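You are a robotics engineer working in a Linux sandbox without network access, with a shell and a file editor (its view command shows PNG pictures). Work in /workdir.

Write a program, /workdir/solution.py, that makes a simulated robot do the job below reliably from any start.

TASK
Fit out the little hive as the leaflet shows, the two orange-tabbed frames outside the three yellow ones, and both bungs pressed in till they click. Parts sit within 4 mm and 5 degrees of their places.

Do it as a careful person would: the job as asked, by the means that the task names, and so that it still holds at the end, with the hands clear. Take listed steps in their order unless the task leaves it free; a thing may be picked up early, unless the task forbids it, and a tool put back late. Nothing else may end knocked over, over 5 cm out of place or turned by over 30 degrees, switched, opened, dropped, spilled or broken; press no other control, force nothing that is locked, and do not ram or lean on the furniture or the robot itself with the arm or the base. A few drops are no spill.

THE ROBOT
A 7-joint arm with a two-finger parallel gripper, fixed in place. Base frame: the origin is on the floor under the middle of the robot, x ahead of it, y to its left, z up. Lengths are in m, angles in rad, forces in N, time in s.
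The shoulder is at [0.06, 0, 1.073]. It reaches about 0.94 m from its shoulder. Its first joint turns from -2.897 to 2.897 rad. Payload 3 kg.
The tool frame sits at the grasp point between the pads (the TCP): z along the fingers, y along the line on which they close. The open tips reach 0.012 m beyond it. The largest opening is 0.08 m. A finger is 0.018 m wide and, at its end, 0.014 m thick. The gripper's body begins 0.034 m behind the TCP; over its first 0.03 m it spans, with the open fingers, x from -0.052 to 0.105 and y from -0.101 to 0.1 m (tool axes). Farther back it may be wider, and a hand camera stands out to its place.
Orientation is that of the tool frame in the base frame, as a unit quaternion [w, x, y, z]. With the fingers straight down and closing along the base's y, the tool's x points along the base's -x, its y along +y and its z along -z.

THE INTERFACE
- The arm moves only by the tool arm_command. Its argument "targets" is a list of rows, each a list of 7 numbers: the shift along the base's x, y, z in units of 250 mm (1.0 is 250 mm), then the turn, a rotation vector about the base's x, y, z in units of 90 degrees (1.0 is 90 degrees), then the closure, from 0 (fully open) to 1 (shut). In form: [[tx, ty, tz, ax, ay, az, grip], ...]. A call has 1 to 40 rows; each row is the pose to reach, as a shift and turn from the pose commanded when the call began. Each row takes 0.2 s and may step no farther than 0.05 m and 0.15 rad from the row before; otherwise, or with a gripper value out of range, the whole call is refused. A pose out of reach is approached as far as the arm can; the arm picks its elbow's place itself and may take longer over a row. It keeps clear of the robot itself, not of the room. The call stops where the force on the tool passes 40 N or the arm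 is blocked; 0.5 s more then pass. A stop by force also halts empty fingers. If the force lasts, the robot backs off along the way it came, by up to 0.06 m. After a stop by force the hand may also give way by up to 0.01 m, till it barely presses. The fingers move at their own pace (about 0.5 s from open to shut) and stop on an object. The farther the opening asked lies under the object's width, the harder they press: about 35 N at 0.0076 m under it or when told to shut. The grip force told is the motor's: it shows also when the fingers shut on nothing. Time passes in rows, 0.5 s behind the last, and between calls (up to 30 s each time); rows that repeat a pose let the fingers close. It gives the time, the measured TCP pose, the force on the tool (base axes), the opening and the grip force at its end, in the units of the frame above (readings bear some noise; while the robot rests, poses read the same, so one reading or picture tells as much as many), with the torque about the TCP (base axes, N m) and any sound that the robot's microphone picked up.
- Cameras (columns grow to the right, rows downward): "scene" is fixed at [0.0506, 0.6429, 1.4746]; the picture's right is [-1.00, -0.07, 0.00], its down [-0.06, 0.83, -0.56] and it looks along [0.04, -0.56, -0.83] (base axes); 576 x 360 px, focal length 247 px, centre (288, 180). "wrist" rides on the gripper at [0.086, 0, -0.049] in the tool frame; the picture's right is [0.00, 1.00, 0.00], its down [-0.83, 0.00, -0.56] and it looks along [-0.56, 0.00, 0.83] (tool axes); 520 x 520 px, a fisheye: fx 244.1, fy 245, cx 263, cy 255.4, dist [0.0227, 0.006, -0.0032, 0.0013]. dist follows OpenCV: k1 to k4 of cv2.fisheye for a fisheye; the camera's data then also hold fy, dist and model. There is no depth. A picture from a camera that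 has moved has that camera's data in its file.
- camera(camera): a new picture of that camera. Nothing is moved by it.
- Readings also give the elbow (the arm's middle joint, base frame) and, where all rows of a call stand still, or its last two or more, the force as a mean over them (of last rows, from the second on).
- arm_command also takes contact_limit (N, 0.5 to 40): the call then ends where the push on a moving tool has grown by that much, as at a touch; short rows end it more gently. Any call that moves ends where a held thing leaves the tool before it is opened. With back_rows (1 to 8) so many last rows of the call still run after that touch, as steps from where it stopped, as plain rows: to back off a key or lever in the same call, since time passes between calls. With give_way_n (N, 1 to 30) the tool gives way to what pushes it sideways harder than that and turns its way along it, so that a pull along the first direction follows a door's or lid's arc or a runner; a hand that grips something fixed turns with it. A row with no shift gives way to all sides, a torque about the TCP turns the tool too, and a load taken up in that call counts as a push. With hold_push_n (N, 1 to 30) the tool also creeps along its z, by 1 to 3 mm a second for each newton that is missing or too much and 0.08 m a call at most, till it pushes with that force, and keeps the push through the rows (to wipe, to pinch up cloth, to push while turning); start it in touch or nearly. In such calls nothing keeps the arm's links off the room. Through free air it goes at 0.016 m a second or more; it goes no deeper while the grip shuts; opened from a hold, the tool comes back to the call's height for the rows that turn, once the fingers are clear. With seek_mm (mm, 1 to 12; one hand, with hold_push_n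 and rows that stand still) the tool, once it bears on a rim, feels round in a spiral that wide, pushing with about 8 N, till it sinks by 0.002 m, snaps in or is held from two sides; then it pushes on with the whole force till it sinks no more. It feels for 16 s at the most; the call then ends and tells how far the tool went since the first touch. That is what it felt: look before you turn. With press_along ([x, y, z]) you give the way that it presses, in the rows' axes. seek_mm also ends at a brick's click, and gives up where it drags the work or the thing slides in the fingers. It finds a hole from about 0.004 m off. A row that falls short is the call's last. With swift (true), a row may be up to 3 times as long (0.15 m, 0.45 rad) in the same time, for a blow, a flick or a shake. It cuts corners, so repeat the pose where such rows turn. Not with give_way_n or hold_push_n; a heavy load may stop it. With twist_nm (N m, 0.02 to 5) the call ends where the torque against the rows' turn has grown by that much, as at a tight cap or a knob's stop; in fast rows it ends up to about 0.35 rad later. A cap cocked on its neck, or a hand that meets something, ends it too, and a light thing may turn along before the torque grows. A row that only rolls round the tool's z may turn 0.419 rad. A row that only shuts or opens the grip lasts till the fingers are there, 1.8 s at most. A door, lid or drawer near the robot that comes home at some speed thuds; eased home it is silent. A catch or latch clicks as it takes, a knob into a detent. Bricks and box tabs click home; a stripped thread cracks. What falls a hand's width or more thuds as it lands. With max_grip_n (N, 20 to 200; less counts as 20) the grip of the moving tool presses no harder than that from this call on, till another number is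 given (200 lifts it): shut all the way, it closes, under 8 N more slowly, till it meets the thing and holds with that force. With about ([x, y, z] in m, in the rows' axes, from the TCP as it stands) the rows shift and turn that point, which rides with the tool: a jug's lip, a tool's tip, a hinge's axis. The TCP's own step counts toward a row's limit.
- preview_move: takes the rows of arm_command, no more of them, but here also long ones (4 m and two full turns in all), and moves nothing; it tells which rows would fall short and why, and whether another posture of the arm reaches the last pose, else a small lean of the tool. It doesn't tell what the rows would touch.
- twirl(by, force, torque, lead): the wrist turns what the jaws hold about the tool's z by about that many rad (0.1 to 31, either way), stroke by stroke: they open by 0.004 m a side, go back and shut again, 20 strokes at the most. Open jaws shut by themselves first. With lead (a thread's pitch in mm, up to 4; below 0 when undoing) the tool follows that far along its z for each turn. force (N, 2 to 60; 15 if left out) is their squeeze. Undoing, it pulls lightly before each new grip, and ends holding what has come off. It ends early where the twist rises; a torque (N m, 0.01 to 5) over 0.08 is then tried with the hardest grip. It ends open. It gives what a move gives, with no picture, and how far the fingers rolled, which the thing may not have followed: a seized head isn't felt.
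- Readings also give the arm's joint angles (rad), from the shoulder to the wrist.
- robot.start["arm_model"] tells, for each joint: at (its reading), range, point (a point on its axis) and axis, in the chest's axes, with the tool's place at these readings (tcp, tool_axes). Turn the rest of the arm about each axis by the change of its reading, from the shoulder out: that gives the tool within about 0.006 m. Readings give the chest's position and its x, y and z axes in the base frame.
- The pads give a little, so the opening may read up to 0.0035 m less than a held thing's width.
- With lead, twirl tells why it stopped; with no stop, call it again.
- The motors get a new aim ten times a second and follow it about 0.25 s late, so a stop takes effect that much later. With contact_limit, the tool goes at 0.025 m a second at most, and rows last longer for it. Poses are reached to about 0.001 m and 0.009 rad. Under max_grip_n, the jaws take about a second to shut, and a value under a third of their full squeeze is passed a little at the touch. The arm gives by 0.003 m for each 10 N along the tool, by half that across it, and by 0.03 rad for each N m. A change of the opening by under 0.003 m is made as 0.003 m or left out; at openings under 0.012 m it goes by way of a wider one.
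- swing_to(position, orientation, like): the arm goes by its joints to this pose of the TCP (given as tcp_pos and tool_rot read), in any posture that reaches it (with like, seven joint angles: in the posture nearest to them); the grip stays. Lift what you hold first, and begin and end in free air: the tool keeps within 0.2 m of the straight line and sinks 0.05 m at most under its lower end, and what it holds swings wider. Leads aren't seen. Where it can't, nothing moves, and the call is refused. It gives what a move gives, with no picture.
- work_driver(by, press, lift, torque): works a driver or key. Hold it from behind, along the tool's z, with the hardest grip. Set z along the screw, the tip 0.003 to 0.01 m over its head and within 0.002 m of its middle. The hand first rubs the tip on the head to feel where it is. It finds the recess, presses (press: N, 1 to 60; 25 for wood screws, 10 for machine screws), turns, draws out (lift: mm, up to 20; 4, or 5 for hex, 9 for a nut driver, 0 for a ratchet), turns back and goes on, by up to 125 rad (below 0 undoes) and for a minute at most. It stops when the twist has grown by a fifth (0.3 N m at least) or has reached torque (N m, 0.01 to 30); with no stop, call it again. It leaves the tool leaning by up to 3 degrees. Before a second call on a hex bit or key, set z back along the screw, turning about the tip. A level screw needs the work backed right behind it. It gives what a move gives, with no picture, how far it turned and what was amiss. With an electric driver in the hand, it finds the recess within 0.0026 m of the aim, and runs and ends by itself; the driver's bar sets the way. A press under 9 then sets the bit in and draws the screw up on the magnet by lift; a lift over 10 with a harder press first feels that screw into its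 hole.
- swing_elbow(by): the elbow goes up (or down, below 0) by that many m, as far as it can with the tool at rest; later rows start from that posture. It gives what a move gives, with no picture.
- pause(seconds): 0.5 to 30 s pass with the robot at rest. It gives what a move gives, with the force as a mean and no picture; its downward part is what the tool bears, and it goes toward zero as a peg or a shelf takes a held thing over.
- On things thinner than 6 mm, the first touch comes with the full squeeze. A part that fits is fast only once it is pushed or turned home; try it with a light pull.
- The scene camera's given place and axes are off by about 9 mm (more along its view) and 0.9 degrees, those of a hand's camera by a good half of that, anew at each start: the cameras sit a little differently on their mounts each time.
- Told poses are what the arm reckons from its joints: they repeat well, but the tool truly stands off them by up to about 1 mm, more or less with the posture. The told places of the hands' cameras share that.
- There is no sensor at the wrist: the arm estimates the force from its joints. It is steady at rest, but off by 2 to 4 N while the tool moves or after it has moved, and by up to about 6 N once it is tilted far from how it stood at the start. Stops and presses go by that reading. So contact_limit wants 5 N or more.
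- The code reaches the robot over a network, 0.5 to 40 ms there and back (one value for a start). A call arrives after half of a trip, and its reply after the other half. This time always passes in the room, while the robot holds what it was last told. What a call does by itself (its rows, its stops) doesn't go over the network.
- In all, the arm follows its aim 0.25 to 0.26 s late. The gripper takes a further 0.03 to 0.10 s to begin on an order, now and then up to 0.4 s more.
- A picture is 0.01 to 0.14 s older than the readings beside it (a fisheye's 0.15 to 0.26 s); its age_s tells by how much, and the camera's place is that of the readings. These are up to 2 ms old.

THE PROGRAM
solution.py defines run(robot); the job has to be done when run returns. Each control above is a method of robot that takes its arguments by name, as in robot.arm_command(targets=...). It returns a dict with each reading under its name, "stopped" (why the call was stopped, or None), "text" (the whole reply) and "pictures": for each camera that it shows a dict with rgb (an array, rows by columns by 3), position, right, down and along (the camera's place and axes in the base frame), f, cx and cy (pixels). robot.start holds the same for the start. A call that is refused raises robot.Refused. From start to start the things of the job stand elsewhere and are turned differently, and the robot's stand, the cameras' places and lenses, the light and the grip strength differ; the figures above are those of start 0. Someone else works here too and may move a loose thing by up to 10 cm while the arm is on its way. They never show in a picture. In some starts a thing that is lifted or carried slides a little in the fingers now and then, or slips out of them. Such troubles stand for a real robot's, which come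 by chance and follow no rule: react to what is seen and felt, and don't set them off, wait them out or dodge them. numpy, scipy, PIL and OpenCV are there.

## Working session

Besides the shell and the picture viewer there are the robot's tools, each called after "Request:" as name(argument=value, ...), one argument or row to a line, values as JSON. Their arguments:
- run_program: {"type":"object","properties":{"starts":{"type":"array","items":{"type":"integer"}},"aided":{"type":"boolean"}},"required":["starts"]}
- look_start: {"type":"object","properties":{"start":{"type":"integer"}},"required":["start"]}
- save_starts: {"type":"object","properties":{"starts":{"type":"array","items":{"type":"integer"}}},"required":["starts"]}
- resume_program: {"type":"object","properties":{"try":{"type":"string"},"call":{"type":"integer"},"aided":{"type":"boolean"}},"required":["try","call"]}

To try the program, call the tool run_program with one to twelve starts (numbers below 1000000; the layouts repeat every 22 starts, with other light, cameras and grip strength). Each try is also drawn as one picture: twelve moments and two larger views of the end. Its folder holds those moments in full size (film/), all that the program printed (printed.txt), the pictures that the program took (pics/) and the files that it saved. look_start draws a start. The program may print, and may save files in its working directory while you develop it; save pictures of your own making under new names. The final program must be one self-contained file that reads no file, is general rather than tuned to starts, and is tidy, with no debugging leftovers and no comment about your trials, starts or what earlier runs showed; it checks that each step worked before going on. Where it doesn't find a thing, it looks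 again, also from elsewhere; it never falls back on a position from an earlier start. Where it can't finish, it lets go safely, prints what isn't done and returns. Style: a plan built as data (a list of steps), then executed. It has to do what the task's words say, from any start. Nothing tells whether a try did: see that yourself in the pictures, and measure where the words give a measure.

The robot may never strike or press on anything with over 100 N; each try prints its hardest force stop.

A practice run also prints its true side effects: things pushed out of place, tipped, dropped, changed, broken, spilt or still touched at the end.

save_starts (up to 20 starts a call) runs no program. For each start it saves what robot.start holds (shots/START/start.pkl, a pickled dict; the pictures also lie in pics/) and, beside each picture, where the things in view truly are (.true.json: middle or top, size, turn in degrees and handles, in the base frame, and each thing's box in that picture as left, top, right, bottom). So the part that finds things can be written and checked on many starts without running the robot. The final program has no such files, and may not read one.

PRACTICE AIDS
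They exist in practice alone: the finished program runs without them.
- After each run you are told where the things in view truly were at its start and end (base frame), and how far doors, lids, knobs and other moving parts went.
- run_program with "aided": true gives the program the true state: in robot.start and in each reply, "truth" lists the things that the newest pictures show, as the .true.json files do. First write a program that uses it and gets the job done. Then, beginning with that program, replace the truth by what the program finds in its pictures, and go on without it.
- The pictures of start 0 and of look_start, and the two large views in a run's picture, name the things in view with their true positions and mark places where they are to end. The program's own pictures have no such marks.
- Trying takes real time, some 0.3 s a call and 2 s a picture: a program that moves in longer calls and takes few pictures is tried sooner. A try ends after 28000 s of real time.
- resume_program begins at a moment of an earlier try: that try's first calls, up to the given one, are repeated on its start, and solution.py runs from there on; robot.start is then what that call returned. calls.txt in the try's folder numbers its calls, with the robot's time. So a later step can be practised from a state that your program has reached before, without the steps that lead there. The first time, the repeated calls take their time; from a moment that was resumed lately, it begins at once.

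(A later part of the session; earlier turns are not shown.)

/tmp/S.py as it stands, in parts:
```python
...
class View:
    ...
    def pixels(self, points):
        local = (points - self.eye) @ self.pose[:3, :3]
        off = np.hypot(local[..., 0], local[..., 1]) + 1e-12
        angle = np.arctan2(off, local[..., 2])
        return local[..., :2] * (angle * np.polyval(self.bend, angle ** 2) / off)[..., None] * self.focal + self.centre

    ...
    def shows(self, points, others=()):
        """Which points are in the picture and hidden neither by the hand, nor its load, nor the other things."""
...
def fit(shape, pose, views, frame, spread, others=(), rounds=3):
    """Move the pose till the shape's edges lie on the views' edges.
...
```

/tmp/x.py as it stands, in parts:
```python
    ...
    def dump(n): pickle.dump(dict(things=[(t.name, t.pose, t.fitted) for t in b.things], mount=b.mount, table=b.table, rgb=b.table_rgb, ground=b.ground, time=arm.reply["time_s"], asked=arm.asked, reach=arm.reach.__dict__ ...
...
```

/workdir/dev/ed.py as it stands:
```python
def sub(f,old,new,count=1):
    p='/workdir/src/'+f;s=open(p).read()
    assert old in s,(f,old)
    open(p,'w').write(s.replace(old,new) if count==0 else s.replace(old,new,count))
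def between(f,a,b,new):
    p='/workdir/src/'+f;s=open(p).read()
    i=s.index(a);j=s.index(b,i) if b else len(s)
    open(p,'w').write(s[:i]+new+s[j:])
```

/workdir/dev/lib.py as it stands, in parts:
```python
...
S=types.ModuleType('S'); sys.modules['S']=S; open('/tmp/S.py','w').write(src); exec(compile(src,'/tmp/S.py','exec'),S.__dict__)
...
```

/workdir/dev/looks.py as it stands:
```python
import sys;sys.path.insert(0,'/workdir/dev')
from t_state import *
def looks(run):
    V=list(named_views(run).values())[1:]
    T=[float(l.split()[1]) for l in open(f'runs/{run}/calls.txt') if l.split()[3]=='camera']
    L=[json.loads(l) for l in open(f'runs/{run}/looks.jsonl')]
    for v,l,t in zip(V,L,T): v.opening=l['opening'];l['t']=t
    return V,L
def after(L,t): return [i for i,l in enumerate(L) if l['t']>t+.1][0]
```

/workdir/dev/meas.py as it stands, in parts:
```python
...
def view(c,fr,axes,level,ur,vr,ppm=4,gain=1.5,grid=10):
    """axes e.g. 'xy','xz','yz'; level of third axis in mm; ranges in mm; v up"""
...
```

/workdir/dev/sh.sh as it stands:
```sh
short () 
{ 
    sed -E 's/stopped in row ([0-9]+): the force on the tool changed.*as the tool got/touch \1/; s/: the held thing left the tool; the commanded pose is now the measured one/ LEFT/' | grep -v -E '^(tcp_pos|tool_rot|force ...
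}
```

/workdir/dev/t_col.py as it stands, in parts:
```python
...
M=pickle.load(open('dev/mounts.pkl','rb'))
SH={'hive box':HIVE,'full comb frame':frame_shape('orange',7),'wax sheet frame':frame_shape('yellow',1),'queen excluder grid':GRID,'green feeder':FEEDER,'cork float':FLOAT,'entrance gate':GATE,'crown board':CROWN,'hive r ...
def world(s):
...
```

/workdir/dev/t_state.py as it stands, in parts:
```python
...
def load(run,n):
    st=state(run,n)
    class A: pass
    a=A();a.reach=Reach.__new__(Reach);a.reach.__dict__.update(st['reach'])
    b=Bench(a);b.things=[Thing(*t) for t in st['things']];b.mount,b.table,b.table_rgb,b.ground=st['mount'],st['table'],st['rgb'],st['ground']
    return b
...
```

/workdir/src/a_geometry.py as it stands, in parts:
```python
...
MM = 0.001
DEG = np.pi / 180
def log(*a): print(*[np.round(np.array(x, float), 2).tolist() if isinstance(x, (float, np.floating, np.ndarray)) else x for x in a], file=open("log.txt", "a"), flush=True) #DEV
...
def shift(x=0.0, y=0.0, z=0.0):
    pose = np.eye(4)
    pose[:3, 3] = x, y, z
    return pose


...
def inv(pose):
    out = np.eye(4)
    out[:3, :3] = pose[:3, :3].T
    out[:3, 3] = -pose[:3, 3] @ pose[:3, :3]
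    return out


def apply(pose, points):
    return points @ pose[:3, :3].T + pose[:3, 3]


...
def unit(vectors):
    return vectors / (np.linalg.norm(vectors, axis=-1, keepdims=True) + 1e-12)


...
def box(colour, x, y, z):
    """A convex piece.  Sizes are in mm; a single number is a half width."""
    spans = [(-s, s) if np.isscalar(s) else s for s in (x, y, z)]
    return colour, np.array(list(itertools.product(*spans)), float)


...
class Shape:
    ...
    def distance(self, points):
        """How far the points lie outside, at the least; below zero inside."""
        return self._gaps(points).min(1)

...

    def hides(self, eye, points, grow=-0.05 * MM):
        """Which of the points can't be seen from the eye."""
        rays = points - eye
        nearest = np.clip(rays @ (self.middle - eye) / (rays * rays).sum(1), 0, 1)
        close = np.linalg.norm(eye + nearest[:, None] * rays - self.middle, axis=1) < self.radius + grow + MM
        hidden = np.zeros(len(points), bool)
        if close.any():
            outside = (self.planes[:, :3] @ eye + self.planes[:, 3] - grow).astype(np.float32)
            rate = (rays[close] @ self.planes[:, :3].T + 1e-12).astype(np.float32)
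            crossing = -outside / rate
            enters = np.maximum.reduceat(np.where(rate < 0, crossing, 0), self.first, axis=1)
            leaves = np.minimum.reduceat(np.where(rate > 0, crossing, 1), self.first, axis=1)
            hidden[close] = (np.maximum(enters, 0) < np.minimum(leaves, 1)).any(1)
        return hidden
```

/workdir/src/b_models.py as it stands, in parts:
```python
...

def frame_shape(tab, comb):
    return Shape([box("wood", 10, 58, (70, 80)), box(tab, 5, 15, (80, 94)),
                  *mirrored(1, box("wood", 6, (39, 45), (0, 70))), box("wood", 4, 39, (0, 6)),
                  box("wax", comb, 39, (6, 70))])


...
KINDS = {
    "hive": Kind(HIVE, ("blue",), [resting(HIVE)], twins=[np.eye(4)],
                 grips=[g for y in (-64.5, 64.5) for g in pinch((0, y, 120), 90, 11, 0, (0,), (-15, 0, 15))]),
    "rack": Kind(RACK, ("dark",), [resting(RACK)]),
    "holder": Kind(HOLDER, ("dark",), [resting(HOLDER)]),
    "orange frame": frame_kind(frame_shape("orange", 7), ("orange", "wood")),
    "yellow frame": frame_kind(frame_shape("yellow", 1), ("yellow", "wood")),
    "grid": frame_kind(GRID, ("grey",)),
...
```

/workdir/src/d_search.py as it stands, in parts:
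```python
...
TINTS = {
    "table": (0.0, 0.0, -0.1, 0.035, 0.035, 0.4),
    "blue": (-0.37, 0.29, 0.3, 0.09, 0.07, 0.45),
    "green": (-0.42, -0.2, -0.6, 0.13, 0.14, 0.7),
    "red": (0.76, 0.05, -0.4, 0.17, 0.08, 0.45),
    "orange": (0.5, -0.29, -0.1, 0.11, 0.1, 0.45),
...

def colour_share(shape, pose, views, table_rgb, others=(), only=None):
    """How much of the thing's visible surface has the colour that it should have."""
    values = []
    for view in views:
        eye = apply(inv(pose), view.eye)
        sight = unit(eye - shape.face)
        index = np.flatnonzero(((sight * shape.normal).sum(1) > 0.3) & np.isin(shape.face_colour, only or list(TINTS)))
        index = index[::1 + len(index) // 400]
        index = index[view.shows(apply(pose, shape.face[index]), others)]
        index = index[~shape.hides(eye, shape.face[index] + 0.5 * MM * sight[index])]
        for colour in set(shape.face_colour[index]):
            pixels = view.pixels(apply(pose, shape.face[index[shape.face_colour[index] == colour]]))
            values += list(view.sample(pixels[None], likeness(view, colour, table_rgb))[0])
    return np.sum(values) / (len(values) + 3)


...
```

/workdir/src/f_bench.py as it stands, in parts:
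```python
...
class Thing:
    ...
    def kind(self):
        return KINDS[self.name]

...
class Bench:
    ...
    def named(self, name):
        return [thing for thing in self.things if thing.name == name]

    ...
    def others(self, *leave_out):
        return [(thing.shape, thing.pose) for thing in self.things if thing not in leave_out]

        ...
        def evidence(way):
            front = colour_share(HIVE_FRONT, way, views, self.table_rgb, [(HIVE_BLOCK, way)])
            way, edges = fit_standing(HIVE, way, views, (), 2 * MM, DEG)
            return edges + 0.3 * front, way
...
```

Request:
run_program(
  starts=[1,2,3,4,5,6,9,13,16,17],
  aided=true,
)

```text
start 1: the program ran to its end; ended at 471 s after 228 calls; force stops 0; side effects: none; picture: runs/019_start1/film.png
truly, at the start (base frame, m): hive box middle [0.711, 0.224, 0.805], turned -88.0 degrees; full comb frame middle [0.705, -0.124, 0.797], turned -90.0 degrees; wax sheet frame middle [0.705, -0.01, 0.797], turned -90.0 degrees; wax sheet frame middle [0.705, -0.086, 0.797], turned -90.0 degrees; wax sheet frame middle [0.705, -0.2, 0.797], turned -90.0 degrees; full comb frame middle [0.705, -0.162, 0.797], turned -90.0 degrees; queen excluder grid middle [0.705, -0.048, 0.794], turned -90.0 degrees; green feeder middle [0.525, -0.04, 0.766], turned -90.0 degrees; cork float middle [0.582, -0.214, 0.763], turned 106.0 degrees; entrance gate middle [0.557, 0.034, 0.752], turned -26.0 degrees; crown board middle [0.516, 0.54, 0.754], turned -82.0 degrees; hive roof middle [0.703, 0.519, 0.777], turned -87.0 degrees; red bung middle [0.478, 0.221, 0.751], turned 95.0 degrees; red bung middle [0.675, 0.042, 0.751], turned -69.0 degrees
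truly, at the end (base frame, m): hive box middle [0.711, 0.224, 0.805], turned -88.0 degrees; full comb frame middle [0.728, 0.201, 0.813], turned 92.0 degrees; wax sheet frame middle [0.725, 0.259, 0.813], turned 92.0 degrees; wax sheet frame middle [0.729, 0.175, 0.825], turned 86.0 degrees; queen excluder grid middle [0.73, 0.143, 0.81], turned 98.0 degrees; green feeder middle [0.599, 0.028, 0.766], turned -22.0 degrees; entrance gate middle [0.57, 0.212, 0.752], turned 173.0 degrees; crown board middle [0.516, 0.54, 0.754], turned -82.0 degrees; hive roof middle [0.723, 0.41, 0.839], turned -89.0 degrees; red bung middle [0.478, 0.221, 0.751], turned 95.0 degrees; red bung middle [0.675, 0.042, 0.751], turned -69.0 degrees; hive leaflet middle [0.935, 0.498, 0.873], turned -96.0 degrees

start 2: the program ran to its end; ended at 417 s after 211 calls; force stops 0; side effects: none; picture: runs/019_start2/film.png
truly, at the start (base frame, m): hive box middle [0.78, 0.138, 0.805], turned 30.0 degrees; full comb frame middle [0.805, -0.174, 0.797], turned -90.0 degrees; wax sheet frame middle [0.805, -0.06, 0.797], turned -90.0 degrees; wax sheet frame middle [0.805, -0.136, 0.797], turned -90.0 degrees; wax sheet frame middle [0.805, -0.25, 0.797], turned -90.0 degrees; full comb frame middle [0.805, -0.212, 0.797], turned -90.0 degrees; queen excluder grid middle [0.805, -0.098, 0.794], turned -90.0 degrees; green feeder middle [0.635, -0.081, 0.766], turned 153.0 degrees; cork float middle [0.679, -0.246, 0.763], turned 30.0 degrees; entrance gate middle [0.573, 0.249, 0.752], turned 166.0 degrees; crown board middle [0.599, 0.505, 0.754], turned -89.0 degrees; hive roof middle [0.806, 0.483, 0.777], turned -102.0 degrees; red bung middle [0.541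, -0.023, 0.751], turned 3.0 degrees; red bung middle [0.579, -0.192, 0.751], turned -128.0 degrees
truly, at the end (base frame, m): hive box middle [0.78, 0.138, 0.805], turned 30.0 degrees; full comb frame middle [0.693, 0.104, 0.813], turned -150.0 degrees; wax sheet frame middle [0.805, -0.06, 0.797], turned -90.0 degrees; wax sheet frame middle [0.805, -0.136, 0.797], turned -90.0 degrees; wax sheet frame middle [0.816, -0.162, 0.836], turned -99.0 degrees; full comb frame middle [0.793, 0.163, 0.813], turned 30.0 degrees; queen excluder grid middle [0.83, 0.188, 0.84], turned 62.0 degrees; green feeder middle [0.635, -0.081, 0.766], turned 153.0 degrees; cork float middle [0.848, 0.205, 0.777], turned 30.0 degrees; entrance gate middle [0.811, 0.113, 0.861], turned 167.0 degrees; crown board middle [0.682, 0.306, 0.785], turned -126.0 degrees; hive roof middle [0.806, 0.483, 0.777], turned -102.0 degrees; red bung middle [0.541, -0.023, 0.751], turned 3.0 degrees; red bung middle [0.669, 0.017, 0.751], turned -107.0 degrees; hive leaflet middle [1.075, 0.326, 0.873], turned -82.0 degrees

start 3: the program ran to its end; ended at 253 s after 128 calls; force stops 0; side effects: none; picture: runs/019_start3/film.png
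truly, at the start (base frame, m): hive box middle [0.751, 0.115, 0.805], turned 8.0 degrees; full comb frame middle [0.755, -0.174, 0.797], turned -90.0 degrees; wax sheet frame middle [0.755, -0.06, 0.797], turned -90.0 degrees; wax sheet frame middle [0.755, -0.136, 0.797], turned -90.0 degrees; wax sheet frame middle [0.755, -0.25, 0.797], turned -90.0 degrees; full comb frame middle [0.755, -0.212, 0.797], turned -90.0 degrees; queen excluder grid middle [0.755, -0.098, 0.794], turned -90.0 degrees; green feeder middle [0.63, -0.141, 0.766], turned 35.0 degrees; cork float middle [0.535, -0.27, 0.763], turned -157.0 degrees; entrance gate middle [0.539, 0.174, 0.752], turned -11.0 degrees; crown board middle [0.555, 0.471, 0.754], turned 77.0 degrees; hive roof middle [0.746, 0.448, 0.777], turned -91.0 degrees; red bung middle [0.482, 0.064, 0.751], turned -96.0 degrees; red bung middle [0.532, -0.025, 0.751], turned -148.0 degrees
truly, at the end (base frame, m): hive box middle [0.751, 0.115, 0.805], turned 8.0 degrees; full comb frame middle [0.755, -0.174, 0.797], turned -90.0 degrees; wax sheet frame middle [0.755, -0.06, 0.797], turned -90.0 degrees; wax sheet frame middle [0.755, -0.136, 0.797], turned -90.0 degrees; wax sheet frame middle [0.755, -0.25, 0.797], turned -90.0 degrees; full comb frame middle [0.605, -0.046, 0.749], turned 177.0 degrees; queen excluder grid middle [0.941, 0.156, 0.745], turned 113.0 degrees; green feeder middle [0.628, -0.145, 0.766], turned 40.0 degrees; cork float middle [0.623, -0.142, 0.788], turned 172.0 degrees; hive roof middle [0.746, 0.448, 0.777], turned -91.0 degrees; red bung middle [0.532, -0.025, 0.751], turned -148.0 degrees
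gate Trouble('the fingers missed the gate')
bung Trouble('the hand met something on its way to the bung')

start 4: the program ran to its end; ended at 282 s after 137 calls; force stops 0; side effects: none; picture: runs/019_start4/film.png
truly, at the start (base frame, m): hive box middle [0.686, 0.118, 0.805], turned 177.0 degrees; full comb frame middle [0.705, -0.124, 0.797], turned -90.0 degrees; wax sheet frame middle [0.705, -0.01, 0.797], turned -90.0 degrees; wax sheet frame middle [0.705, -0.086, 0.797], turned -90.0 degrees; wax sheet frame middle [0.705, -0.2, 0.797], turned -90.0 degrees; full comb frame middle [0.705, -0.162, 0.797], turned -90.0 degrees; queen excluder grid middle [0.705, -0.048, 0.794], turned -90.0 degrees; green feeder middle [0.553, -0.052, 0.766], turned 117.0 degrees; cork float middle [0.549, -0.153, 0.763], turned 121.0 degrees; entrance gate middle [0.502, 0.275, 0.752], turned 12.0 degrees; crown board middle [0.512, 0.481, 0.754], turned -94.0 degrees; hive roof middle [0.713, 0.544, 0.777], turned -76.0 degrees; red bung middle [0.656, 0.273, 0.751], turned 111.0 degrees; red bung middle [0.595, 0.285, 0.751], turned 163.0 degrees
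truly, at the end (base frame, m): hive box middle [0.685, 0.117, 0.805], turned 178.0 degrees; full comb frame middle [0.661, 0.101, 0.798], turned 98.0 degrees; wax sheet frame middle [0.705, -0.01, 0.797], turned -90.0 degrees; wax sheet frame middle [0.705, -0.086, 0.797], turned -90.0 degrees; wax sheet frame middle [0.705, -0.2, 0.797], turned -90.0 degrees; full comb frame middle [0.776, 0.098, 0.813], turned -2.0 degrees; queen excluder grid middle [0.621, 0.108, 0.845], turned -61.0 degrees; green feeder middle [0.503, -0.027, 0.766], turned 113.0 degrees; cork float middle [0.594, -0.117, 0.763], turned -84.0 degrees; entrance gate middle [0.502, 0.275, 0.752], turned 12.0 degrees; crown board middle [0.512, 0.481, 0.754], turned -94.0 degrees; hive roof middle [0.713, 0.544, 0.777], turned -76.0 degrees; red bung middle [0.656, 0.273, 0.751], turned 111.0 degrees; red bung middle [0.725, 0.118, 0.765], turned -158.0 degrees; hive leaflet middle [0.978, 0.372, 0.873], turned -97.0 degrees
feeder Trouble('the fingers missed the feeder')
roof AttributeError("'NoneType' object has no attribute 'grip'")

start 5: the program ran to its end; ended at 478 s after 229 calls; force stops 0; side effects: hive bung on the floor; picture: runs/019_start5/film.png
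truly, at the start (base frame, m): hive box middle [0.673, 0.308, 0.805], turned -90.0 degrees; full comb frame middle [0.705, -0.024, 0.797], turned -90.0 degrees; wax sheet frame middle [0.705, 0.09, 0.797], turned -90.0 degrees; wax sheet frame middle [0.705, 0.014, 0.797], turned -90.0 degrees; wax sheet frame middle [0.705, -0.1, 0.797], turned -90.0 degrees; full comb frame middle [0.705, -0.062, 0.797], turned -90.0 degrees; queen excluder grid middle [0.705, 0.052, 0.794], turned -90.0 degrees; green feeder middle [0.572, -0.105, 0.766], turned -164.0 degrees; cork float middle [0.592, 0.117, 0.763], turned -144.0 degrees; entrance gate middle [0.517, 0.139, 0.749], turned -112.0 degrees; crown board middle [0.51, 0.597, 0.754], turned 83.0 degrees; hive roof middle [0.719, 0.619, 0.777], turned -97.0 degrees; red bung middle [0.471, 0.025, 0.751], turned -23.0 degrees; red bung middle [0.448, 0.298, 0.751], turned 22.0 degrees
truly, at the end (base frame, m): hive box middle [0.673, 0.308, 0.805], turned -90.0 degrees; full comb frame middle [0.69, 0.286, 0.813], turned 90.0 degrees; wax sheet frame middle [0.692, 0.241, 0.813], turned 64.0 degrees; wax sheet frame middle [0.688, 0.344, 0.813], turned 90.0 degrees; wax sheet frame middle [0.69, 0.373, 0.813], turned 91.0 degrees; full comb frame middle [0.689, 0.402, 0.813], turned -90.0 degrees; queen excluder grid middle [0.704, -0.002, 0.745], turned -179.0 degrees; green feeder middle [0.572, -0.105, 0.766], turned -164.0 degrees; cork float middle [0.673, 0.212, 0.858], turned 112.0 degrees; entrance gate middle [0.47, 0.302, 0.752], turned -77.0 degrees; crown board middle [0.526, 0.57, 0.754], turned 101.0 degrees; hive roof middle [0.719, 0.619, 0.777], turned -97.0 degrees; red bung middle [0.572, 0.186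, 0.751], turned 99.0 degrees

start 6: the program ran to its end; ended at 280 s after 141 calls; force stops 0; side effects: none; picture: runs/019_start6/film.png
truly, at the start (base frame, m): hive box middle [0.695, 0.145, 0.805], turned -164.0 degrees; full comb frame middle [0.705, -0.124, 0.797], turned -90.0 degrees; wax sheet frame middle [0.705, -0.01, 0.797], turned -90.0 degrees; wax sheet frame middle [0.705, -0.086, 0.797], turned -90.0 degrees; wax sheet frame middle [0.705, -0.2, 0.797], turned -90.0 degrees; full comb frame middle [0.705, -0.162, 0.797], turned -90.0 degrees; queen excluder grid middle [0.705, -0.048, 0.794], turned -90.0 degrees; green feeder middle [0.533, -0.055, 0.766], turned -174.0 degrees; cork float middle [0.58, -0.19, 0.763], turned -42.0 degrees; entrance gate middle [0.441, 0.146, 0.752], turned -11.0 degrees; crown board middle [0.505, 0.589, 0.754], turned 89.0 degrees; hive roof middle [0.713, 0.496, 0.777], turned 74.0 degrees; red bung middle [0.49, 0.394, 0.751], turned -1.0 degrees; red bung middle [0.515, 0.342, 0.751], turned 4.0 degrees
truly, at the end (base frame, m): hive box middle [0.695, 0.145, 0.805], turned -164.0 degrees; full comb frame middle [0.705, -0.124, 0.797], turned -90.0 degrees; wax sheet frame middle [0.703, -0.007, 0.797], turned -89.0 degrees; wax sheet frame middle [0.703, -0.082, 0.797], turned -90.0 degrees; wax sheet frame middle [0.705, -0.2, 0.797], turned -90.0 degrees; full comb frame middle [0.793, -0.055, 0.793], turned 2.0 degrees; queen excluder grid middle [0.689, 0.126, 0.761], turned 104.0 degrees; green feeder middle [0.516, 0.002, 0.766], turned -109.0 degrees; cork float middle [0.58, -0.19, 0.763], turned -42.0 degrees; entrance gate middle [0.474, 0.191, 0.749],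 turned -14.0 degrees; crown board middle [0.618, 0.309, 0.762], turned 164.0 degrees; hive roof middle [0.713, 0.496, 0.777], turned 74.0 degrees; red bung middle [0.597, 0.199, 0.755], turned 17.0 degrees; red bung middle [0.49, 0.351, 0.751], turned 6.0 degrees; hive leaflet middle [0.958, 0.497, 0.873], turned -89.0 degrees
gate Trouble('the fingers missed the gate')

start 9: the program ran to its end; ended at 378 s after 187 calls; force stops 0; side effects: hive bung on the floor; picture: runs/019_start9/film.png
truly, at the start (base frame, m): hive box middle [0.716, 0.305, 0.805], turned 80.0 degrees; full comb frame middle [0.705, -0.024, 0.797], turned -90.0 degrees; wax sheet frame middle [0.705, 0.09, 0.797], turned -90.0 degrees; wax sheet frame middle [0.705, 0.014, 0.797], turned -90.0 degrees; wax sheet frame middle [0.705, -0.1, 0.797], turned -90.0 degrees; full comb frame middle [0.705, -0.062, 0.797], turned -90.0 degrees; queen excluder grid middle [0.705, 0.052, 0.794], turned -90.0 degrees; green feeder middle [0.528, 0.02, 0.766], turned -93.0 degrees; cork float middle [0.561, -0.092, 0.763], turned -165.0 degrees; entrance gate middle [0.51, 0.361, 0.752], turned -47.0 degrees; crown board middle [0.503, 0.571, 0.754], turned -86.0 degrees; hive roof middle [0.708, 0.617, 0.777], turned -78.0 degrees; red bung middle [0.565, 0.191, 0.751], turned -31.0 degrees; red bung middle [0.51, 0.118, 0.751], turned -80.0 degrees
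truly, at the end (base frame, m): hive box middle [0.717, 0.305, 0.805], turned 80.0 degrees; wax sheet frame middle [0.705, 0.09, 0.797], turned -90.0 degrees; wax sheet frame middle [0.705, 0.014, 0.797], turned -90.0 degrees; wax sheet frame middle [0.85, 0.063, 0.749], turned 38.0 degrees; full comb frame middle [0.684, 0.214, 0.814], turned 80.0 degrees; green feeder middle [0.619, 0.138, 0.762], turned -39.0 degrees; cork float middle [0.714, 0.39, 0.777], turned -100.0 degrees; crown board middle [0.698, 0.31, 0.885], turned 81.0 degrees; hive roof middle [0.708, 0.617, 0.777], turned -78.0 degrees; red bung middle [0.51, 0.118, 0.751], turned -80.0 degrees; hive leaflet middle [0.957, 0.58, 0.873], turned -84.0 degrees

start 13: the program ran to its end; ended at 466 s after 228 calls; force stops 0; side effects: none; picture: runs/019_start13/film.png
truly, at the start (base frame, m): hive box middle [0.683, 0.132, 0.805], turned 7.0 degrees; full comb frame middle [0.705, -0.124, 0.797], turned -90.0 degrees; wax sheet frame middle [0.705, -0.01, 0.797], turned -90.0 degrees; wax sheet frame middle [0.705, -0.086, 0.797], turned -90.0 degrees; wax sheet frame middle [0.705, -0.2, 0.797], turned -90.0 degrees; full comb frame middle [0.705, -0.162, 0.797], turned -90.0 degrees; queen excluder grid middle [0.705, -0.048, 0.794], turned -90.0 degrees; green feeder middle [0.593, -0.262, 0.766], turned -2.0 degrees; cork float middle [0.517, -0.048, 0.763], turned -107.0 degrees; entrance gate middle [0.452, 0.159, 0.752], turned 45.0 degrees; crown board middle [0.568, 0.62, 0.754], turned 92.0 degrees; hive roof middle [0.715, 0.366, 0.777], turned 6.0 degrees; red bung middle [0.473, 0.269, 0.751], turned -59.0 degrees; red bung middle [0.465, 0.389, 0.751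], turned 129.0 degrees
truly, at the end (base frame, m): hive box middle [0.683, 0.132, 0.805], turned 7.0 degrees; full comb frame middle [0.59, 0.137, 0.813], turned -173.0 degrees; wax sheet frame middle [0.647, 0.144, 0.813], turned 7.0 degrees; wax sheet frame middle [0.618, 0.14, 0.813], turned 7.0 degrees; wax sheet frame middle [0.676, 0.146, 0.813], turned -172.0 degrees; full comb frame middle [0.705, 0.151, 0.813], turned -173.0 degrees; queen excluder grid middle [0.705, -0.048, 0.794], turned -90.0 degrees; green feeder middle [0.765, 0.158, 0.834], turned 7.0 degrees; cork float middle [0.52, -0.044, 0.763], turned -109.0 degrees; entrance gate middle [0.588, 0.115, 0.859], turned 43.0 degrees; crown board middle [0.644, 0.316, 0.812], turned -79.0 degrees; hive roof middle [0.715, 0.367, 0.777], turned 6.0 degrees; red bung middle [0.473, 0.269, 0.751], turned -59.0 degrees; red bung middle [0.614, 0.184, 0.859], turned -5.0 degrees; hive leaflet middle [0.993, 0.418, 0.873], turned -90.0 degrees

start 16: the program ran to its end; ended at 345 s after 169 calls; force stops 0; side effects: none; picture: runs/019_start16/film.png
truly, at the start (base frame, m): hive box middle [0.675, 0.208, 0.805], turned -173.0 degrees; full comb frame middle [0.705, -0.074, 0.797], turned -90.0 degrees; wax sheet frame middle [0.705, 0.04, 0.797], turned -90.0 degrees; wax sheet frame middle [0.705, -0.036, 0.797], turned -90.0 degrees; wax sheet frame middle [0.705, -0.15, 0.797], turned -90.0 degrees; full comb frame middle [0.705, -0.112, 0.797], turned -90.0 degrees; queen excluder grid middle [0.705, 0.002, 0.794], turned -90.0 degrees; green feeder middle [0.538, -0.006, 0.766], turned 45.0 degrees; cork float middle [0.52, -0.189, 0.763], turned -74.0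 degrees; entrance gate middle [0.453, 0.386, 0.752], turned 61.0 degrees; crown board middle [0.497, 0.562, 0.754], turned -90.0 degrees; hive roof middle [0.699, 0.584, 0.777], turned -73.0 degrees; red bung middle [0.481, 0.271, 0.751], turned 5.0 degrees; red bung middle [0.698, 0.394, 0.751], turned -18.0 degrees
truly, at the end (base frame, m): hive box middle [0.675, 0.208, 0.805], turned -173.0 degrees; full comb frame middle [0.653, 0.19, 0.813], turned -173.0 degrees; wax sheet frame middle [0.705, 0.04, 0.797], turned -90.0 degrees; wax sheet frame middle [0.705, -0.036, 0.797], turned -90.0 degrees; full comb frame middle [0.768, 0.203, 0.813], turned 7.0 degrees; queen excluder grid middle [0.541, 0.05, 0.763], turned -14.0 degrees; green feeder middle [0.508, -0.044, 0.766], turned 90.0 degrees; cork float middle [0.616, 0.022, 0.752], turned -159.0 degrees; entrance gate middle [0.615, 0.318, 0.749], turned 78.0 degrees; crown board middle [0.497, 0.562, 0.754], turned -90.0 degrees; hive roof middle [0.699, 0.584, 0.777], turned -73.0 degrees; red bung middle [0.481, 0.271, 0.751], turned 5.0 degrees; red bung middle [0.712, 0.185, 0.768], turned -118.0 degrees
roof AttributeError("'NoneType' object has no attribute 'grip'")

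start 17: the program ran to its end; ended at 419 s after 210 calls; force stops 0; side effects: none; picture: runs/019_start17/film.png
truly, at the start (base frame, m): hive box middle [0.756, 0.174, 0.805], turned -90.0 degrees; full comb frame middle [0.755, -0.124, 0.797], turned -90.0 degrees; wax sheet frame middle [0.755, -0.01, 0.797], turned -90.0 degrees; wax sheet frame middle [0.755, -0.086, 0.797], turned -90.0 degrees; wax sheet frame middle [0.755, -0.2, 0.797], turned -90.0 degrees; full comb frame middle [0.755, -0.162, 0.797], turned -90.0 degrees; queen excluder grid middle [0.755, -0.048, 0.794], turned -90.0 degrees; green feeder middle [0.611, -0.05, 0.766], turned -46.0 degrees; cork float middle [0.54, -0.251, 0.763], turned -81.0 degrees; entrance gate middle [0.494, 0.072, 0.749], turned 125.0 degrees; crown board middle [0.566, 0.468, 0.754], turned -94.0 degrees; hive roof middle [0.784, 0.534, 0.777], turned -77.0 degrees; red bung middle [0.621, 0.258, 0.751], turned -39.0 degrees; red bung middle [0.556, 0.207, 0.751], turned -9.0 degrees
truly, at the end (base frame, m): hive box middle [0.756, 0.174, 0.805], turned -90.0 degrees; full comb frame middle [0.772, 0.266, 0.813], turned 90.0 degrees; wax sheet frame middle [0.772, 0.237, 0.813], turned -90.0 degrees; wax sheet frame middle [0.755, -0.086, 0.797], turned -90.0 degrees; wax sheet frame middle [0.773, 0.097, 0.813], turned 86.0 degrees; full comb frame middle [0.773, 0.15, 0.813], turned 91.0 degrees; queen excluder grid middle [0.773, 0.125, 0.81], turned -89.0 degrees; green feeder middle [0.734, 0.069, 0.897], turned 52.0 degrees; cork float middle [0.559, -0.215, 0.763], turned -111.0 degrees; entrance gate middle [0.494, 0.072, 0.749], turned 125.0 degrees; crown board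 middle [0.566, 0.468, 0.754], turned -94.0 degrees; hive roof middle [0.784, 0.534, 0.777], turned -77.0 degrees; red bung middle [0.624, 0.257, 0.751], turned -39.0 degrees; red bung middle [0.61, 0.181, 0.751], turned -32.0 degrees
```

```bash
cd /workdir; python3 - <<'E'
import sys;sys.path.insert(0,'/workdir/dev')
from ed import *
between('a_geometry.py','    def hides(self',None,'''    def first_hit(self, eye, points, grow=-0.05 * MM):
        """The share of the way from the eye to each point that is free of the shape, and the piece that ends it."""
        rays = points - eye
        nearest = np.clip(rays @ (self.middle - eye) / (rays * rays).sum(1), 0, 1)
        close = np.linalg.norm(eye + nearest[:, None] * rays - self.middle, axis=1) < self.radius + grow + MM
        share, piece = np.ones(len(points)), np.zeros(len(points), int)
        if close.any():
            outside = (self.planes[:, :3] @ eye + self.planes[:, 3] - grow).astype(np.float32)
            rate = (rays[close] @ self.planes[:, :3].T + 1e-12).astype(np.float32)
            crossing = -outside / rate
            enters = np.maximum(np.maximum.reduceat(np.where(rate < 0, crossing, 0), self.first, axis=1), 0)
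            leaves = np.minimum.reduceat(np.where(rate > 0, crossing, 1), self.first, axis=1)
            enters[enters >= np.minimum(leaves, 1)] = 1
            share[close], piece[close] = enters.min(1), enters.argmin(1)
        return share, piece

    def hides(self, eye, points, grow=-0.05 * MM):
        """Which of the points can't be seen from the eye."""
        return self.first_hit(eye, points, grow)[0] < 1


''')
f='b_models.py'
sub(f,'def frame_shape(tab, comb):','def frame_shape(tab, wax, thickness):')
sub(f,'box("wax", comb, 39, (6, 70))','box(wax, thickness / 2, 39, (6, 70))')
sub(f,'frame_shape("orange", 7)','frame_shape("orange", "comb", 14)')
sub(f,'frame_shape("yellow", 1)','frame_shape("yellow", "sheet", 2)')
f='d_search.py'
between(f,'    "table": (0.0','def colour_share','''    "table": (0.01, 0.0, -0.05, 0.038, 0.038, 0.4),
    "blue": (-0.35, 0.28, 0.3, 0.09, 0.08, 0.45),
    "green": (-0.4, -0.2, -0.6, 0.14, 0.14, 0.7),
    "red": (0.76, 0.06, -0.4, 0.17, 0.08, 0.45),
    "orange": (0.53, -0.29, -0.15, 0.12, 0.1, 0.45),
    "comb": (0.45, -0.47, -0.4, 0.11, 0.11, 0.65),
    "yellow": (0.01, -0.54, 0.55, 0.06, 0.13, 0.38),
    "sheet": (0.04, -0.43, 0.3, 0.065, 0.1, 0.7),
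    "gold": (0.19, -0.46, 0.15, 0.1, 0.13, 0.5),
    "cork": (0.14, -0.22, 0.3, 0.065, 0.06, 0.45),
    "pine": (0.03, -0.125, 0.72, 0.06, 0.06, 0.22),
    "wood": (0.09, -0.16, 0.15, 0.07, 0.07, 0.6),
    "slate": (-0.085, 0.1, 0.43, 0.04, 0.05, 0.25),
    "grey": (-0.07, 0.07, 0.3, 0.055, 0.07, 0.5),
    "white": (-0.11, 0.12, 0.9, 0.05, 0.07, 0.25),
    "dark": (-0.16, 0.055, -0.6, 0.06, 0.06, 0.5),
}


def strangeness(view, colour, table_rgb):
    """For each pixel, how far its tint is from that material's: the square of the distance, in spreads."""
    logs = np.log((view.image / table_rgb + 0.05) / 1.05)
    tint = np.dstack([logs[..., 0] - logs[..., 1], logs[..., 2] - logs[..., 1], logs[..., 1]])
    return (((tint - TINTS[colour][:3]) / TINTS[colour][3:]) ** 2).sum(2).astype(np.float32)


def likeness(view, colour, table_rgb):
    """For each pixel, how much it looks like that material: 0 to 1."""
    if colour not in view.likeness:
        own, table = (strangeness(view, c, table_rgb) for c in (colour, "table"))
        view.likeness[colour] = np.clip(0.5 + (table - own) / 4, 0, 1) / (1 + (own / 7) ** 3)
    return view.likeness[colour]


''')
s=open('/workdir/src/d_search.py').read().rstrip()+'''


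class Clues:
    """Where in a view the given colours show although the known things don't account for them."""

    def __init__(self, view, colours, known, table, table_rgb):
        self.view = view
        size = view.rgb.shape[1::-1]
        rays = view.rays(np.dstack(np.meshgrid(*[np.arange(0.5, n, 2) for n in size])))
        ends = (view.eye + rays * np.minimum((view.eye[2] - table) / np.maximum(-rays[..., 2:], 1e-3), 1)).reshape(-1, 3)
        expected = np.full(len(ends), "table", object)
        for shape, pose in known:
            share, piece = shape.first_hit(apply(inv(pose), view.eye), apply(inv(pose), ends))
            ends = view.eye + share[:, None] * (ends - view.eye)
            expected[share < 1] = shape.colours[piece[share < 1]]

        def picture(values):
            return cv2.resize(np.float32(values).reshape(rays.shape[:2]), size, interpolation=cv2.INTER_NEAREST)

        def density(colour):
            return (1 + strangeness(view, colour, table_rgb) / 8) ** -5.5 / np.prod(TINTS[colour][3:]) / 1000

        self.depth = picture(np.linalg.norm(ends - view.eye, axis=1) * view.shows(ends))
        usual = 0.004 + np.max([density(colour) * cv2.dilate(picture(expected == colour), np.ones((3, 3)))
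                                for colour in set(expected) & set(TINTS)], 0)
        own = np.array([0.005 + density(colour) for colour in colours], np.float32)
        self.evidence = (own - usual) / (own + usual)

    def at(self, points, colours):
        """For points with these colours (by number): the evidence from -1 to 1, and whether they show at all."""
        column, row = np.moveaxis(np.clip(self.view.pixels(points) + 0.5, 0, len(self.depth) - 1).astype(int), -1, 0)
        shown = np.linalg.norm(points - self.view.eye, axis=-1) < self.depth[row, column] + 4 * MM
        return self.evidence[colours, row, column] * shown, shown


class Hunt:
    """The search for a thing that may lie in any way, within a box (low and high corner)."""
    CELL = 4 * MM

    def __init__(self, kind, views, known, table, table_rgb, bounds):
        self.kind, self.shape, self.bounds = kind, kind.shape, bounds
        self.random = np.random.default_rng(3)
        self.colours = sorted(set(self.shape.face_colour) & set(TINTS))
        self.clues = [Clues(view, self.colours, known, table, table_rgb) for view in views]
        self.cells = np.stack(np.meshgrid(*[np.arange(low, high, self.CELL) for low, high in bounds.T], indexing="ij"), -1)
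        self.solid = self.cells[..., 2] < table - 2 * MM
        for shape, pose in known:
            corners = apply(pose, shape.corners)
            near = ((self.cells > corners.min(0)) & (self.cells < corners.max(0))).all(-1)
            self.solid[near] |= shape.distance(apply(inv(pose), self.cells[near])) < -1.5 * MM

    def marks(self, count):
        """Some of the thing's face points, a fair number of each colour: indices, colours and weights."""
        faces = [np.flatnonzero(self.shape.face_colour == colour) for colour in self.colours]
        shares = np.sqrt([len(face) for face in faces])
        picked = [self.random.permutation(face)[:int(count * share / shares.sum()) + 1] for face, share in zip(faces, shares)]
        sizes = [len(some) for some in picked]
        return np.concatenate(picked), np.repeat(range(len(faces)), sizes), np.repeat(shares / shares.sum() / sizes, sizes)

    def score(self, poses, marks):
        """How much the clues speak for each pose, less what of the thing would be inside others."""
        index, colours, weights = marks
        turned = poses[:, :3, :3].transpose(0, 2, 1)
        points, normals = self.shape.face[index] @ turned + poses[:, None, :3, 3], self.shape.normal[index] @ turned
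        total = 0
        for clues in self.clues:
            facing = np.maximum(np.einsum("nmi,nmi->nm", unit(clues.view.eye - points), normals), 0)
            total = total + facing * clues.at(points, colours)[0]
        cells = np.clip((points - self.bounds[0]) / self.CELL + 0.5, 0, np.array(self.solid.shape) - 1).astype(int)
        return (total * 4 / len(self.clues) - 1.5 * self.solid[tuple(np.moveaxis(cells, -1, 0))]) @ weights

    def guesses(self, count):
        """Poses that put some point of the thing where its colour shows in all views."""
        spots = self.cells[::2, ::2][~self.solid[::2, ::2]]
        seen = [clues.at(spots, np.arange(len(self.colours))[:, None]) for clues in self.clues]
        merit = np.maximum(sum(evidence for evidence, _ in seen) / (0.7 + sum(shown for _, shown in seen)), 0) ** 6 + 1e-12
        poses = np.tile(np.eye(4), (count, 1, 1))
        poses[:, :3, :3] = Rotation.random(count, random_state=self.random).as_matrix()
        index, colours, _ = self.marks(300)
        anchors = self.random.integers(len(index), size=count)
        for colour, row in enumerate(merit):
            some = colours[anchors] == colour
            poses[some, :3, 3] = (self.random.choice(spots, some.sum(), p=row / row.sum())
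                                  - poses[some, :3, :3] @ self.shape.face[index[anchors[some]]])
        return poses

    def varied(self, poses, count, size):
        """For each pose: itself, some that are turned over, and others at random around it."""
        steps = np.tile(np.eye(4), (len(poses), count, 1, 1))
        scale = size * self.random.uniform(0.2, 1, (len(poses), count, 1))
        turns = self.random.normal(0, 20 * DEG, (len(poses), count, 3)) * scale
        turns[:, 1:4] = np.eye(3) * self.random.choice([np.pi, np.pi / 2, -np.pi / 2], (len(poses), 3, 1))
        steps[..., :3, :3] = Rotation.from_rotvec(turns.reshape(-1, 3)).as_matrix().reshape(-1, count, 3, 3)
        steps[..., :3, 3] = (self.random.normal(0, 0.2 * self.shape.radius, turns.shape) * scale
                             + self.shape.middle - steps[..., :3, :3] @ self.shape.middle)
        steps[:, 0] = np.eye(4)
        return poses[:, None] @ steps

    def best(self, count):
        """The likeliest poses, unlike each other, each with its score."""
        poses = self.guesses(12000)
        scores = self.score(poses, self.marks(50))
        for keep, size, marks in ((240, 1, 70), (120, 0.7, 90), (60, 0.4, 130), (30, 0.25, 200), (count, 0.12, 300)):
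            poses, marks = self.unlike(poses[np.argsort(-scores)], keep), self.marks(marks)
            for _ in range(3):
                tries = self.varied(poses, 14 + 480 // keep, size)
                table = self.score(tries.reshape(-1, 4, 4), marks).reshape(len(poses), -1)
                poses, scores = tries[np.arange(len(poses)), table.argmax(1)], table.max(1)
        return sorted(zip(scores, poses), key=lambda pair: -pair[0])

    def unlike(self, poses, count):
        """The first so many poses, leaving out those that are much like an earlier one."""
        poses = poses[:4 * count]
        middles = poses[:, :3, :3] @ self.shape.middle + poses[:, :3, 3]
        alike = np.linalg.norm(middles[:, None] - middles, axis=2) < 0.2 * self.shape.radius
        for axis in [2] if self.kind.round else [2, 0]:
            cosines = poses[:, :3, axis] @ poses[:, :3, axis].T
            alike &= (cosines if axis == 2 or len(self.kind.twins) == 1 else np.abs(cosines)) > np.cos(14 * DEG)
        kept = []
        for k in range(len(poses)):
            if len(kept) < count and not alike[k, kept].any():
                kept.append(k)
        return poses[kept]


'''
open('/workdir/src/d_search.py','w').write(s)
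E
sed -i "s/frame_shape('orange',7)/KINDS['orange frame'].shape/; s/frame_shape('yellow',1)/KINDS['yellow frame'].shape/" dev/t_col.py
cat > dev/t_hunt.py <<'E'
import sys;sys.path.insert(0,'/workdir/dev')
from looks import *
import pickle
S.log=lambda *a:None
TN={'hive':'hive box','orange frame':'full comb frame','yellow frame':'wax sheet frame','grid':'queen excluder grid','feeder':'green feeder','float':'cork float','gate':'entrance gate','crown board':'crown board','bung':'red bung','roof':'hive roof'}
def cases(s):
    run=f'019_start{s}';V,L=looks(run);b=load(run,0)
    for k,(name,spot,first,things) in enumerate(pickle.load(open(f'runs/{run}/cases.pkl','rb'))):
        b.things=[Thing(*t) for t in things]
        tt=[t for l in L[first:first+4] for t in l['truth'] if t['name']==TN[name] and all(np.linalg.norm(x.middle-t['centre'])>.008 for x in b.named(name))]
        yield k,b,name,np.array(spot),V[first:first+4],(tt[0] if tt else None)
if __name__=='__main__':
  ims=[]
  for s in eval(sys.argv[1]):
    for k,b,name,spot,views,t in cases(s):
        if len(sys.argv)>2 and name not in sys.argv[2]: continue
        t0=time.time();kind=KINDS[name]
        bounds=np.array([[*(spot[:2]-.25),b.table-.008],[*(spot[:2]+.25),b.table+.2]])
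        H=Hunt(kind,views,b.others(),b.table,b.table_rgb,bounds);t1=time.time()
        R=H.best(6);t2=time.time()
        out=[]
        for sc,p in R:
            p2,e=fit(kind.shape,p,views,p@shift(*kind.shape.middle),[6*DEG,6*DEG,6*DEG*(not kind.round),4*MM,4*MM,4*MM],b.others(),4)
            s2=H.score(p2[None],H.marks(600))[0]
            out.append((e*s2,sc,s2,e,p2))
        out.sort(key=lambda o:-o[0])
        f=lambda o:f"{o[1]:.2f}>{o[2]:.2f} e{o[3]:.2f} "+(f"d{np.linalg.norm(apply(o[4],kind.shape.middle)-t['centre'])/MM:.0f} a{np.arccos(o[4][2,2])/DEG:.0f}" if t else '')
        print(s,k,name[:8],t and t['tilt'],'|',f(out[0]),'|',f(out[1]),f'{t1-t0:.0f}+{t2-t1:.0f}+{time.time()-t2:.0f}s',flush=True)
        pickle.dump(out[0][4],open(f'/tmp/h_{s}_{k}.pkl','wb'))
E
(OMP_NUM_THREADS=1 OPENBLAS_NUM_THREADS=1 python3 dev/t_hunt.py '[1,2,3]' > /tmp/a.txt 2>&1 &  OMP_NUM_THREADS=1 OPENBLAS_NUM_THREADS=1 python3 dev/t_hunt.py '[4,5,6]' > /tmp/b.txt 2>&1; wait); cat /tmp/a.txt /tmp/b.txt
```

```text
Traceback (most recent call last):
  File "/workdir/dev/t_hunt.py", line 20, in <module>
    R=H.best(6);t2=time.time()
  File "/tmp/S.py", line 811, in best
    poses = self.guesses(12000)
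  File "/tmp/S.py", line 794, in guesses
    - poses[some, :3, :3] @ self.shape.face[index[anchors[some]]])
      ~~~~~~~~~~~~~~~~~~~~^~~~~~~~~~~~~~~~~~~~~~~~~~~~~~~~~~~~~~~
ValueError: matmul: Input operand 1 has a mismatch in its core dimension 0, with gufunc signature (n?,k),(k,m?)->(n?,m?) (size 4658 is different from 3)
Traceback (most recent call last):
  File "/workdir/dev/t_hunt.py", line 20, in <module>
    R=H.best(6);t2=time.time()
  File "/tmp/S.py", line 811, in best
    poses = self.guesses(12000)
  File "/tmp/S.py", line 794, in guesses
    - poses[some, :3, :3] @ self.shape.face[index[anchors[some]]])
      ~~~~~~~~~~~~~~~~~~~~^~~~~~~~~~~~~~~~~~~~~~~~~~~~~~~~~~~~~~~
ValueError: matmul: Input operand 1 has a mismatch in its core dimension 0, with gufunc signature (n?,k),(k,m?)->(n?,m?) (size 4979 is different from 3)
```

```bash
cd /workdir; python3 - <<'E'
import sys;sys.path.insert(0,'/workdir/dev')
from ed import *
sub('d_search.py','- poses[some, :3, :3] @ self.shape.face[index[anchors[some]]])','- np.einsum("nij,nj->ni", poses[some, :3, :3], self.shape.face[index[anchors[some]]]))')
E
cat >> dev/sh.sh <<'E'
export OMP_NUM_THREADS=1 OPENBLAS_NUM_THREADS=1
two() { python3 $1 "$2" "${@:4}" > /tmp/a.txt 2>&1 & python3 $1 "$3" "${@:4}" > /tmp/b.txt 2>&1; wait; cat /tmp/a.txt /tmp/b.txt; }
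E
. dev/sh.sh; two dev/t_hunt.py '[1,2,3,9,13]' '[4,5,6,16,17]'
```

```text
1 0 yellow f 116 | 0.43>0.42 e0.60 d2 a118 | 0.41>0.39 e0.54 d4 a111 2+2+1s
1 1 gate 90 | 0.92>0.84 e0.20 d193 a64 | 0.89>0.68 e0.24 d210 a77 2+2+1s
1 2 float 90 | 0.45>0.23 e0.73 d41 a148 | 0.41>0.39 e0.34 d25 a52 2+2+0s
1 3 feeder 0 | 0.60>0.59 e0.41 d7 a108 | 0.51>0.58 e0.38 d10 a108 2+2+0s
1 4 grid 0 | 0.92>0.90 e0.39 d313 a93 | 0.89>0.84 e0.38 d305 a23 2+2+0s
1 5 roof 31 | 0.26>0.26 e0.27 d275 a135 | 0.25>0.22 e0.30 d310 a139 2+2+1s
2 0 yellow f 58 | 0.67>0.64 e0.68 d1 a58 | 0.59>0.56 e0.43 d7 a57 2+2+1s
2 1 float 0 | 0.33>0.31 e0.34 d391 a45 | 0.32>0.29 e0.35 d389 a101 3+2+0s
2 2 gate 96 | 1.14>1.15 e0.68 d1 a97 | 1.05>1.14 e0.68 d1 a97 2+2+1s
2 3 bung 0 | 0.55>0.54 e0.70 d1 a0 | 0.56>0.54 e0.70 d1 a2 2+2+0s
2 4 grid 133 | 0.93>0.91 e0.31 d239 a103 | 0.94>0.87 e0.28 d285 a8 2+2+0s
2 5 crown bo 14 | 1.48>1.22 e0.84 d0 a14 | 1.43>1.20 e0.84 d0 a14 2+2+1s
3 0 orange f 88 | 1.15>1.14 e0.75 d1 a90 | 1.09>1.05 e0.75 d1 a90 2+2+1s
3 1 bung 90 | 0.52>0.51 e0.34 d273 a141 | 0.52>0.51 e0.34 d266 a146 3+2+0s
3 2 grid 87 | 0.66>0.63 e0.29 d313 a27 | 0.66>0.54 e0.18 d324 a113 2+2+0s
3 3 float 49 | 0.82>0.78 e0.55 d228 a124 | 0.80>0.76 e0.54 d199 a146 2+2+0s
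9 0 yellow f 0 | 0.37>0.33 e0.46 d2 a0 | 0.33>0.32 e0.45 d2 a0 2+2+1s
9 1 gate 90 | 0.77>0.72 e0.35 d224 a87 | 0.77>0.76 e0.29 d218 a67 3+2+0s
9 2 float 0 | 0.25>0.18 e0.32 d269 a84 | 0.20>0.14 e0.34 d260 a75 2+2+0s
9 3 grid 98 | 0.86>0.75 e0.29 d238 a89 | 0.90>0.76 e0.28 d246 a95 2+2+0s
9 4 feeder 90 | 0.39>0.40 e0.63 d1 a89 | 0.44>0.37 e0.63 d1 a90 2+2+0s
9 5 crown bo 0 | 1.03>0.94 e0.74 d1 a0 | 1.05>0.92 e0.74 d1 a0 2+2+1s
13 0 yellow f 0 | 0.21>0.23 e0.30 d336 a132 | 0.21>0.22 e0.31 d327 a131 3+2+0s
13 1 gate 95 | 0.87>0.86 e0.70 d1 a95 | 0.87>0.85 e0.69 d1 a95 3+2+1s
13 2 float 0 | 1.16>1.15 e0.72 d2 a0 | 1.00>0.83 e0.72 d36 a176 2+2+0s
13 3 bung 53 | 0.69>0.69 e0.66 d1 a53 | 0.68>0.69 e0.66 d1 a53 2+2+0s
13 4 feeder 0 | 0.64>0.59 e0.58 d13 a92 | 0.65>0.59 e0.41 d12 a88 2+2+0s
13 5 crown bo 29 | 1.18>1.23 e0.80 d1 a29 | 1.06>1.15 e0.80 d1 a29 2+2+1s
4 0 orange f 80 | 0.60>0.55 e0.60 d1 a80 | 0.53>0.55 e0.60 d1 a80 3+2+1s
4 1 bung 180 | 0.30>0.27 e0.54 d258 a136 | 0.31>0.30 e0.44 d255 a124 2+2+0s
4 2 float 0 | 1.07>0.65 e0.74 d2 a1 | 0.99>0.86 e0.48 d7 a23 2+2+0s
4 3 grid 44 | 1.05>0.96 e0.49 d5 a39 | 1.00>0.97 e0.41 d19 a74 2+2+1s
5 0 yellow f 0 | 0.09>0.09 e0.29 d355 a110 | 0.09>0.07 e0.33 d393 a101 3+2+0s
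5 1 float 54 | 0.14>0.14 e0.34 d282 a113 | 0.19>0.14 e0.34 d346 a54 2+2+0s
5 2 gate 90 | 0.53>0.42 e0.35 d10 a119 | 0.61>0.53 e0.27 d6 a86 2+2+0s
5 3 grid 87 | 0.93>0.90 e0.26 d368 a24 | 0.93>0.87 e0.26 d368 a32 2+2+0s
5 4 bung 0 | 0.65>0.67 e0.73 d1 a2 | 0.66>0.67 e0.72 d1 a2 2+2+0s
5 5 crown bo 0 | 0.67>0.73 e0.87 d1 a0 | 0.71>0.73 e0.87 d1 a0 2+2+1s
6 0 orange f 79 | 0.40>0.39 e0.57 d2 a78 | 0.33>0.36 e0.39 d4 a71 2+2+1s
6 1 grid 84 | 0.71>0.68 e0.32 d298 a109 | 0.73>0.70 e0.29 d286 a110 2+2+0s
6 2 feeder 0 | 0.76>0.60 e0.59 d1 a1 | 0.71>0.67 e0.35 d8 a95 2+2+1s
6 3 bung 0 | 0.76>0.74 e0.69 d1 a2 | 0.76>0.74 e0.68 d1 a0 2+2+0s
6 4 crown bo 4 | 1.23>1.39 e0.81 d1 a4 | 1.28>1.26 e0.82 d1 a4 2+2+1s
16 0 yellow f 87 | 0.81>0.77 e0.70 d2 a85 | 0.68>0.73 e0.51 d4 a95 2+2+1s
16 1 bung 48 | 0.31>0.28 e0.50 d1 a49 | 0.29>0.28 e0.40 d4 a35 2+2+0s
16 2 gate 61 | 0.79>0.67 e0.30 d4 a92 | 0.79>0.62 e0.30 d5 a96 2+2+0s
16 3 float 110 | 0.66>0.63 e0.74 d1 a107 | 0.64>0.42 e0.33 d16 a10 2+2+0s
16 4 grid 109 | 1.02>1.02 e0.53 d31 a22 | 0.99>0.97 e0.54 d34 a14 2+2+0s
17 0 yellow f 0 | 0.21>0.19 e0.33 d329 a138 | 0.19>0.18 e0.28 d329 a162 3+2+0s
17 1 grid 0 | 0.83>0.79 e0.33 d225 a12 | 0.85>0.80 e0.32 d340 a4 2+2+0s
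17 2 feeder 0 | 0.70>0.65 e0.37 d7 a93 | 0.66>0.67 e0.36 d13 a92 2+2+1s
17 3 float 0 | 1.12>1.10 e0.72 d1 a0 | 1.06>1.09 e0.71 d1 a1 1+2+0s
17 4 bung 0 | 0.71>0.73 e0.70 d2 a0 | 0.71>0.70 e0.54 d1 a22 2+2+0s
17 5 bung 0 | 0.73>0.72 e0.72 d1 a1 | 0.73>0.72 e0.71 d78 a1 2+2+0s
```

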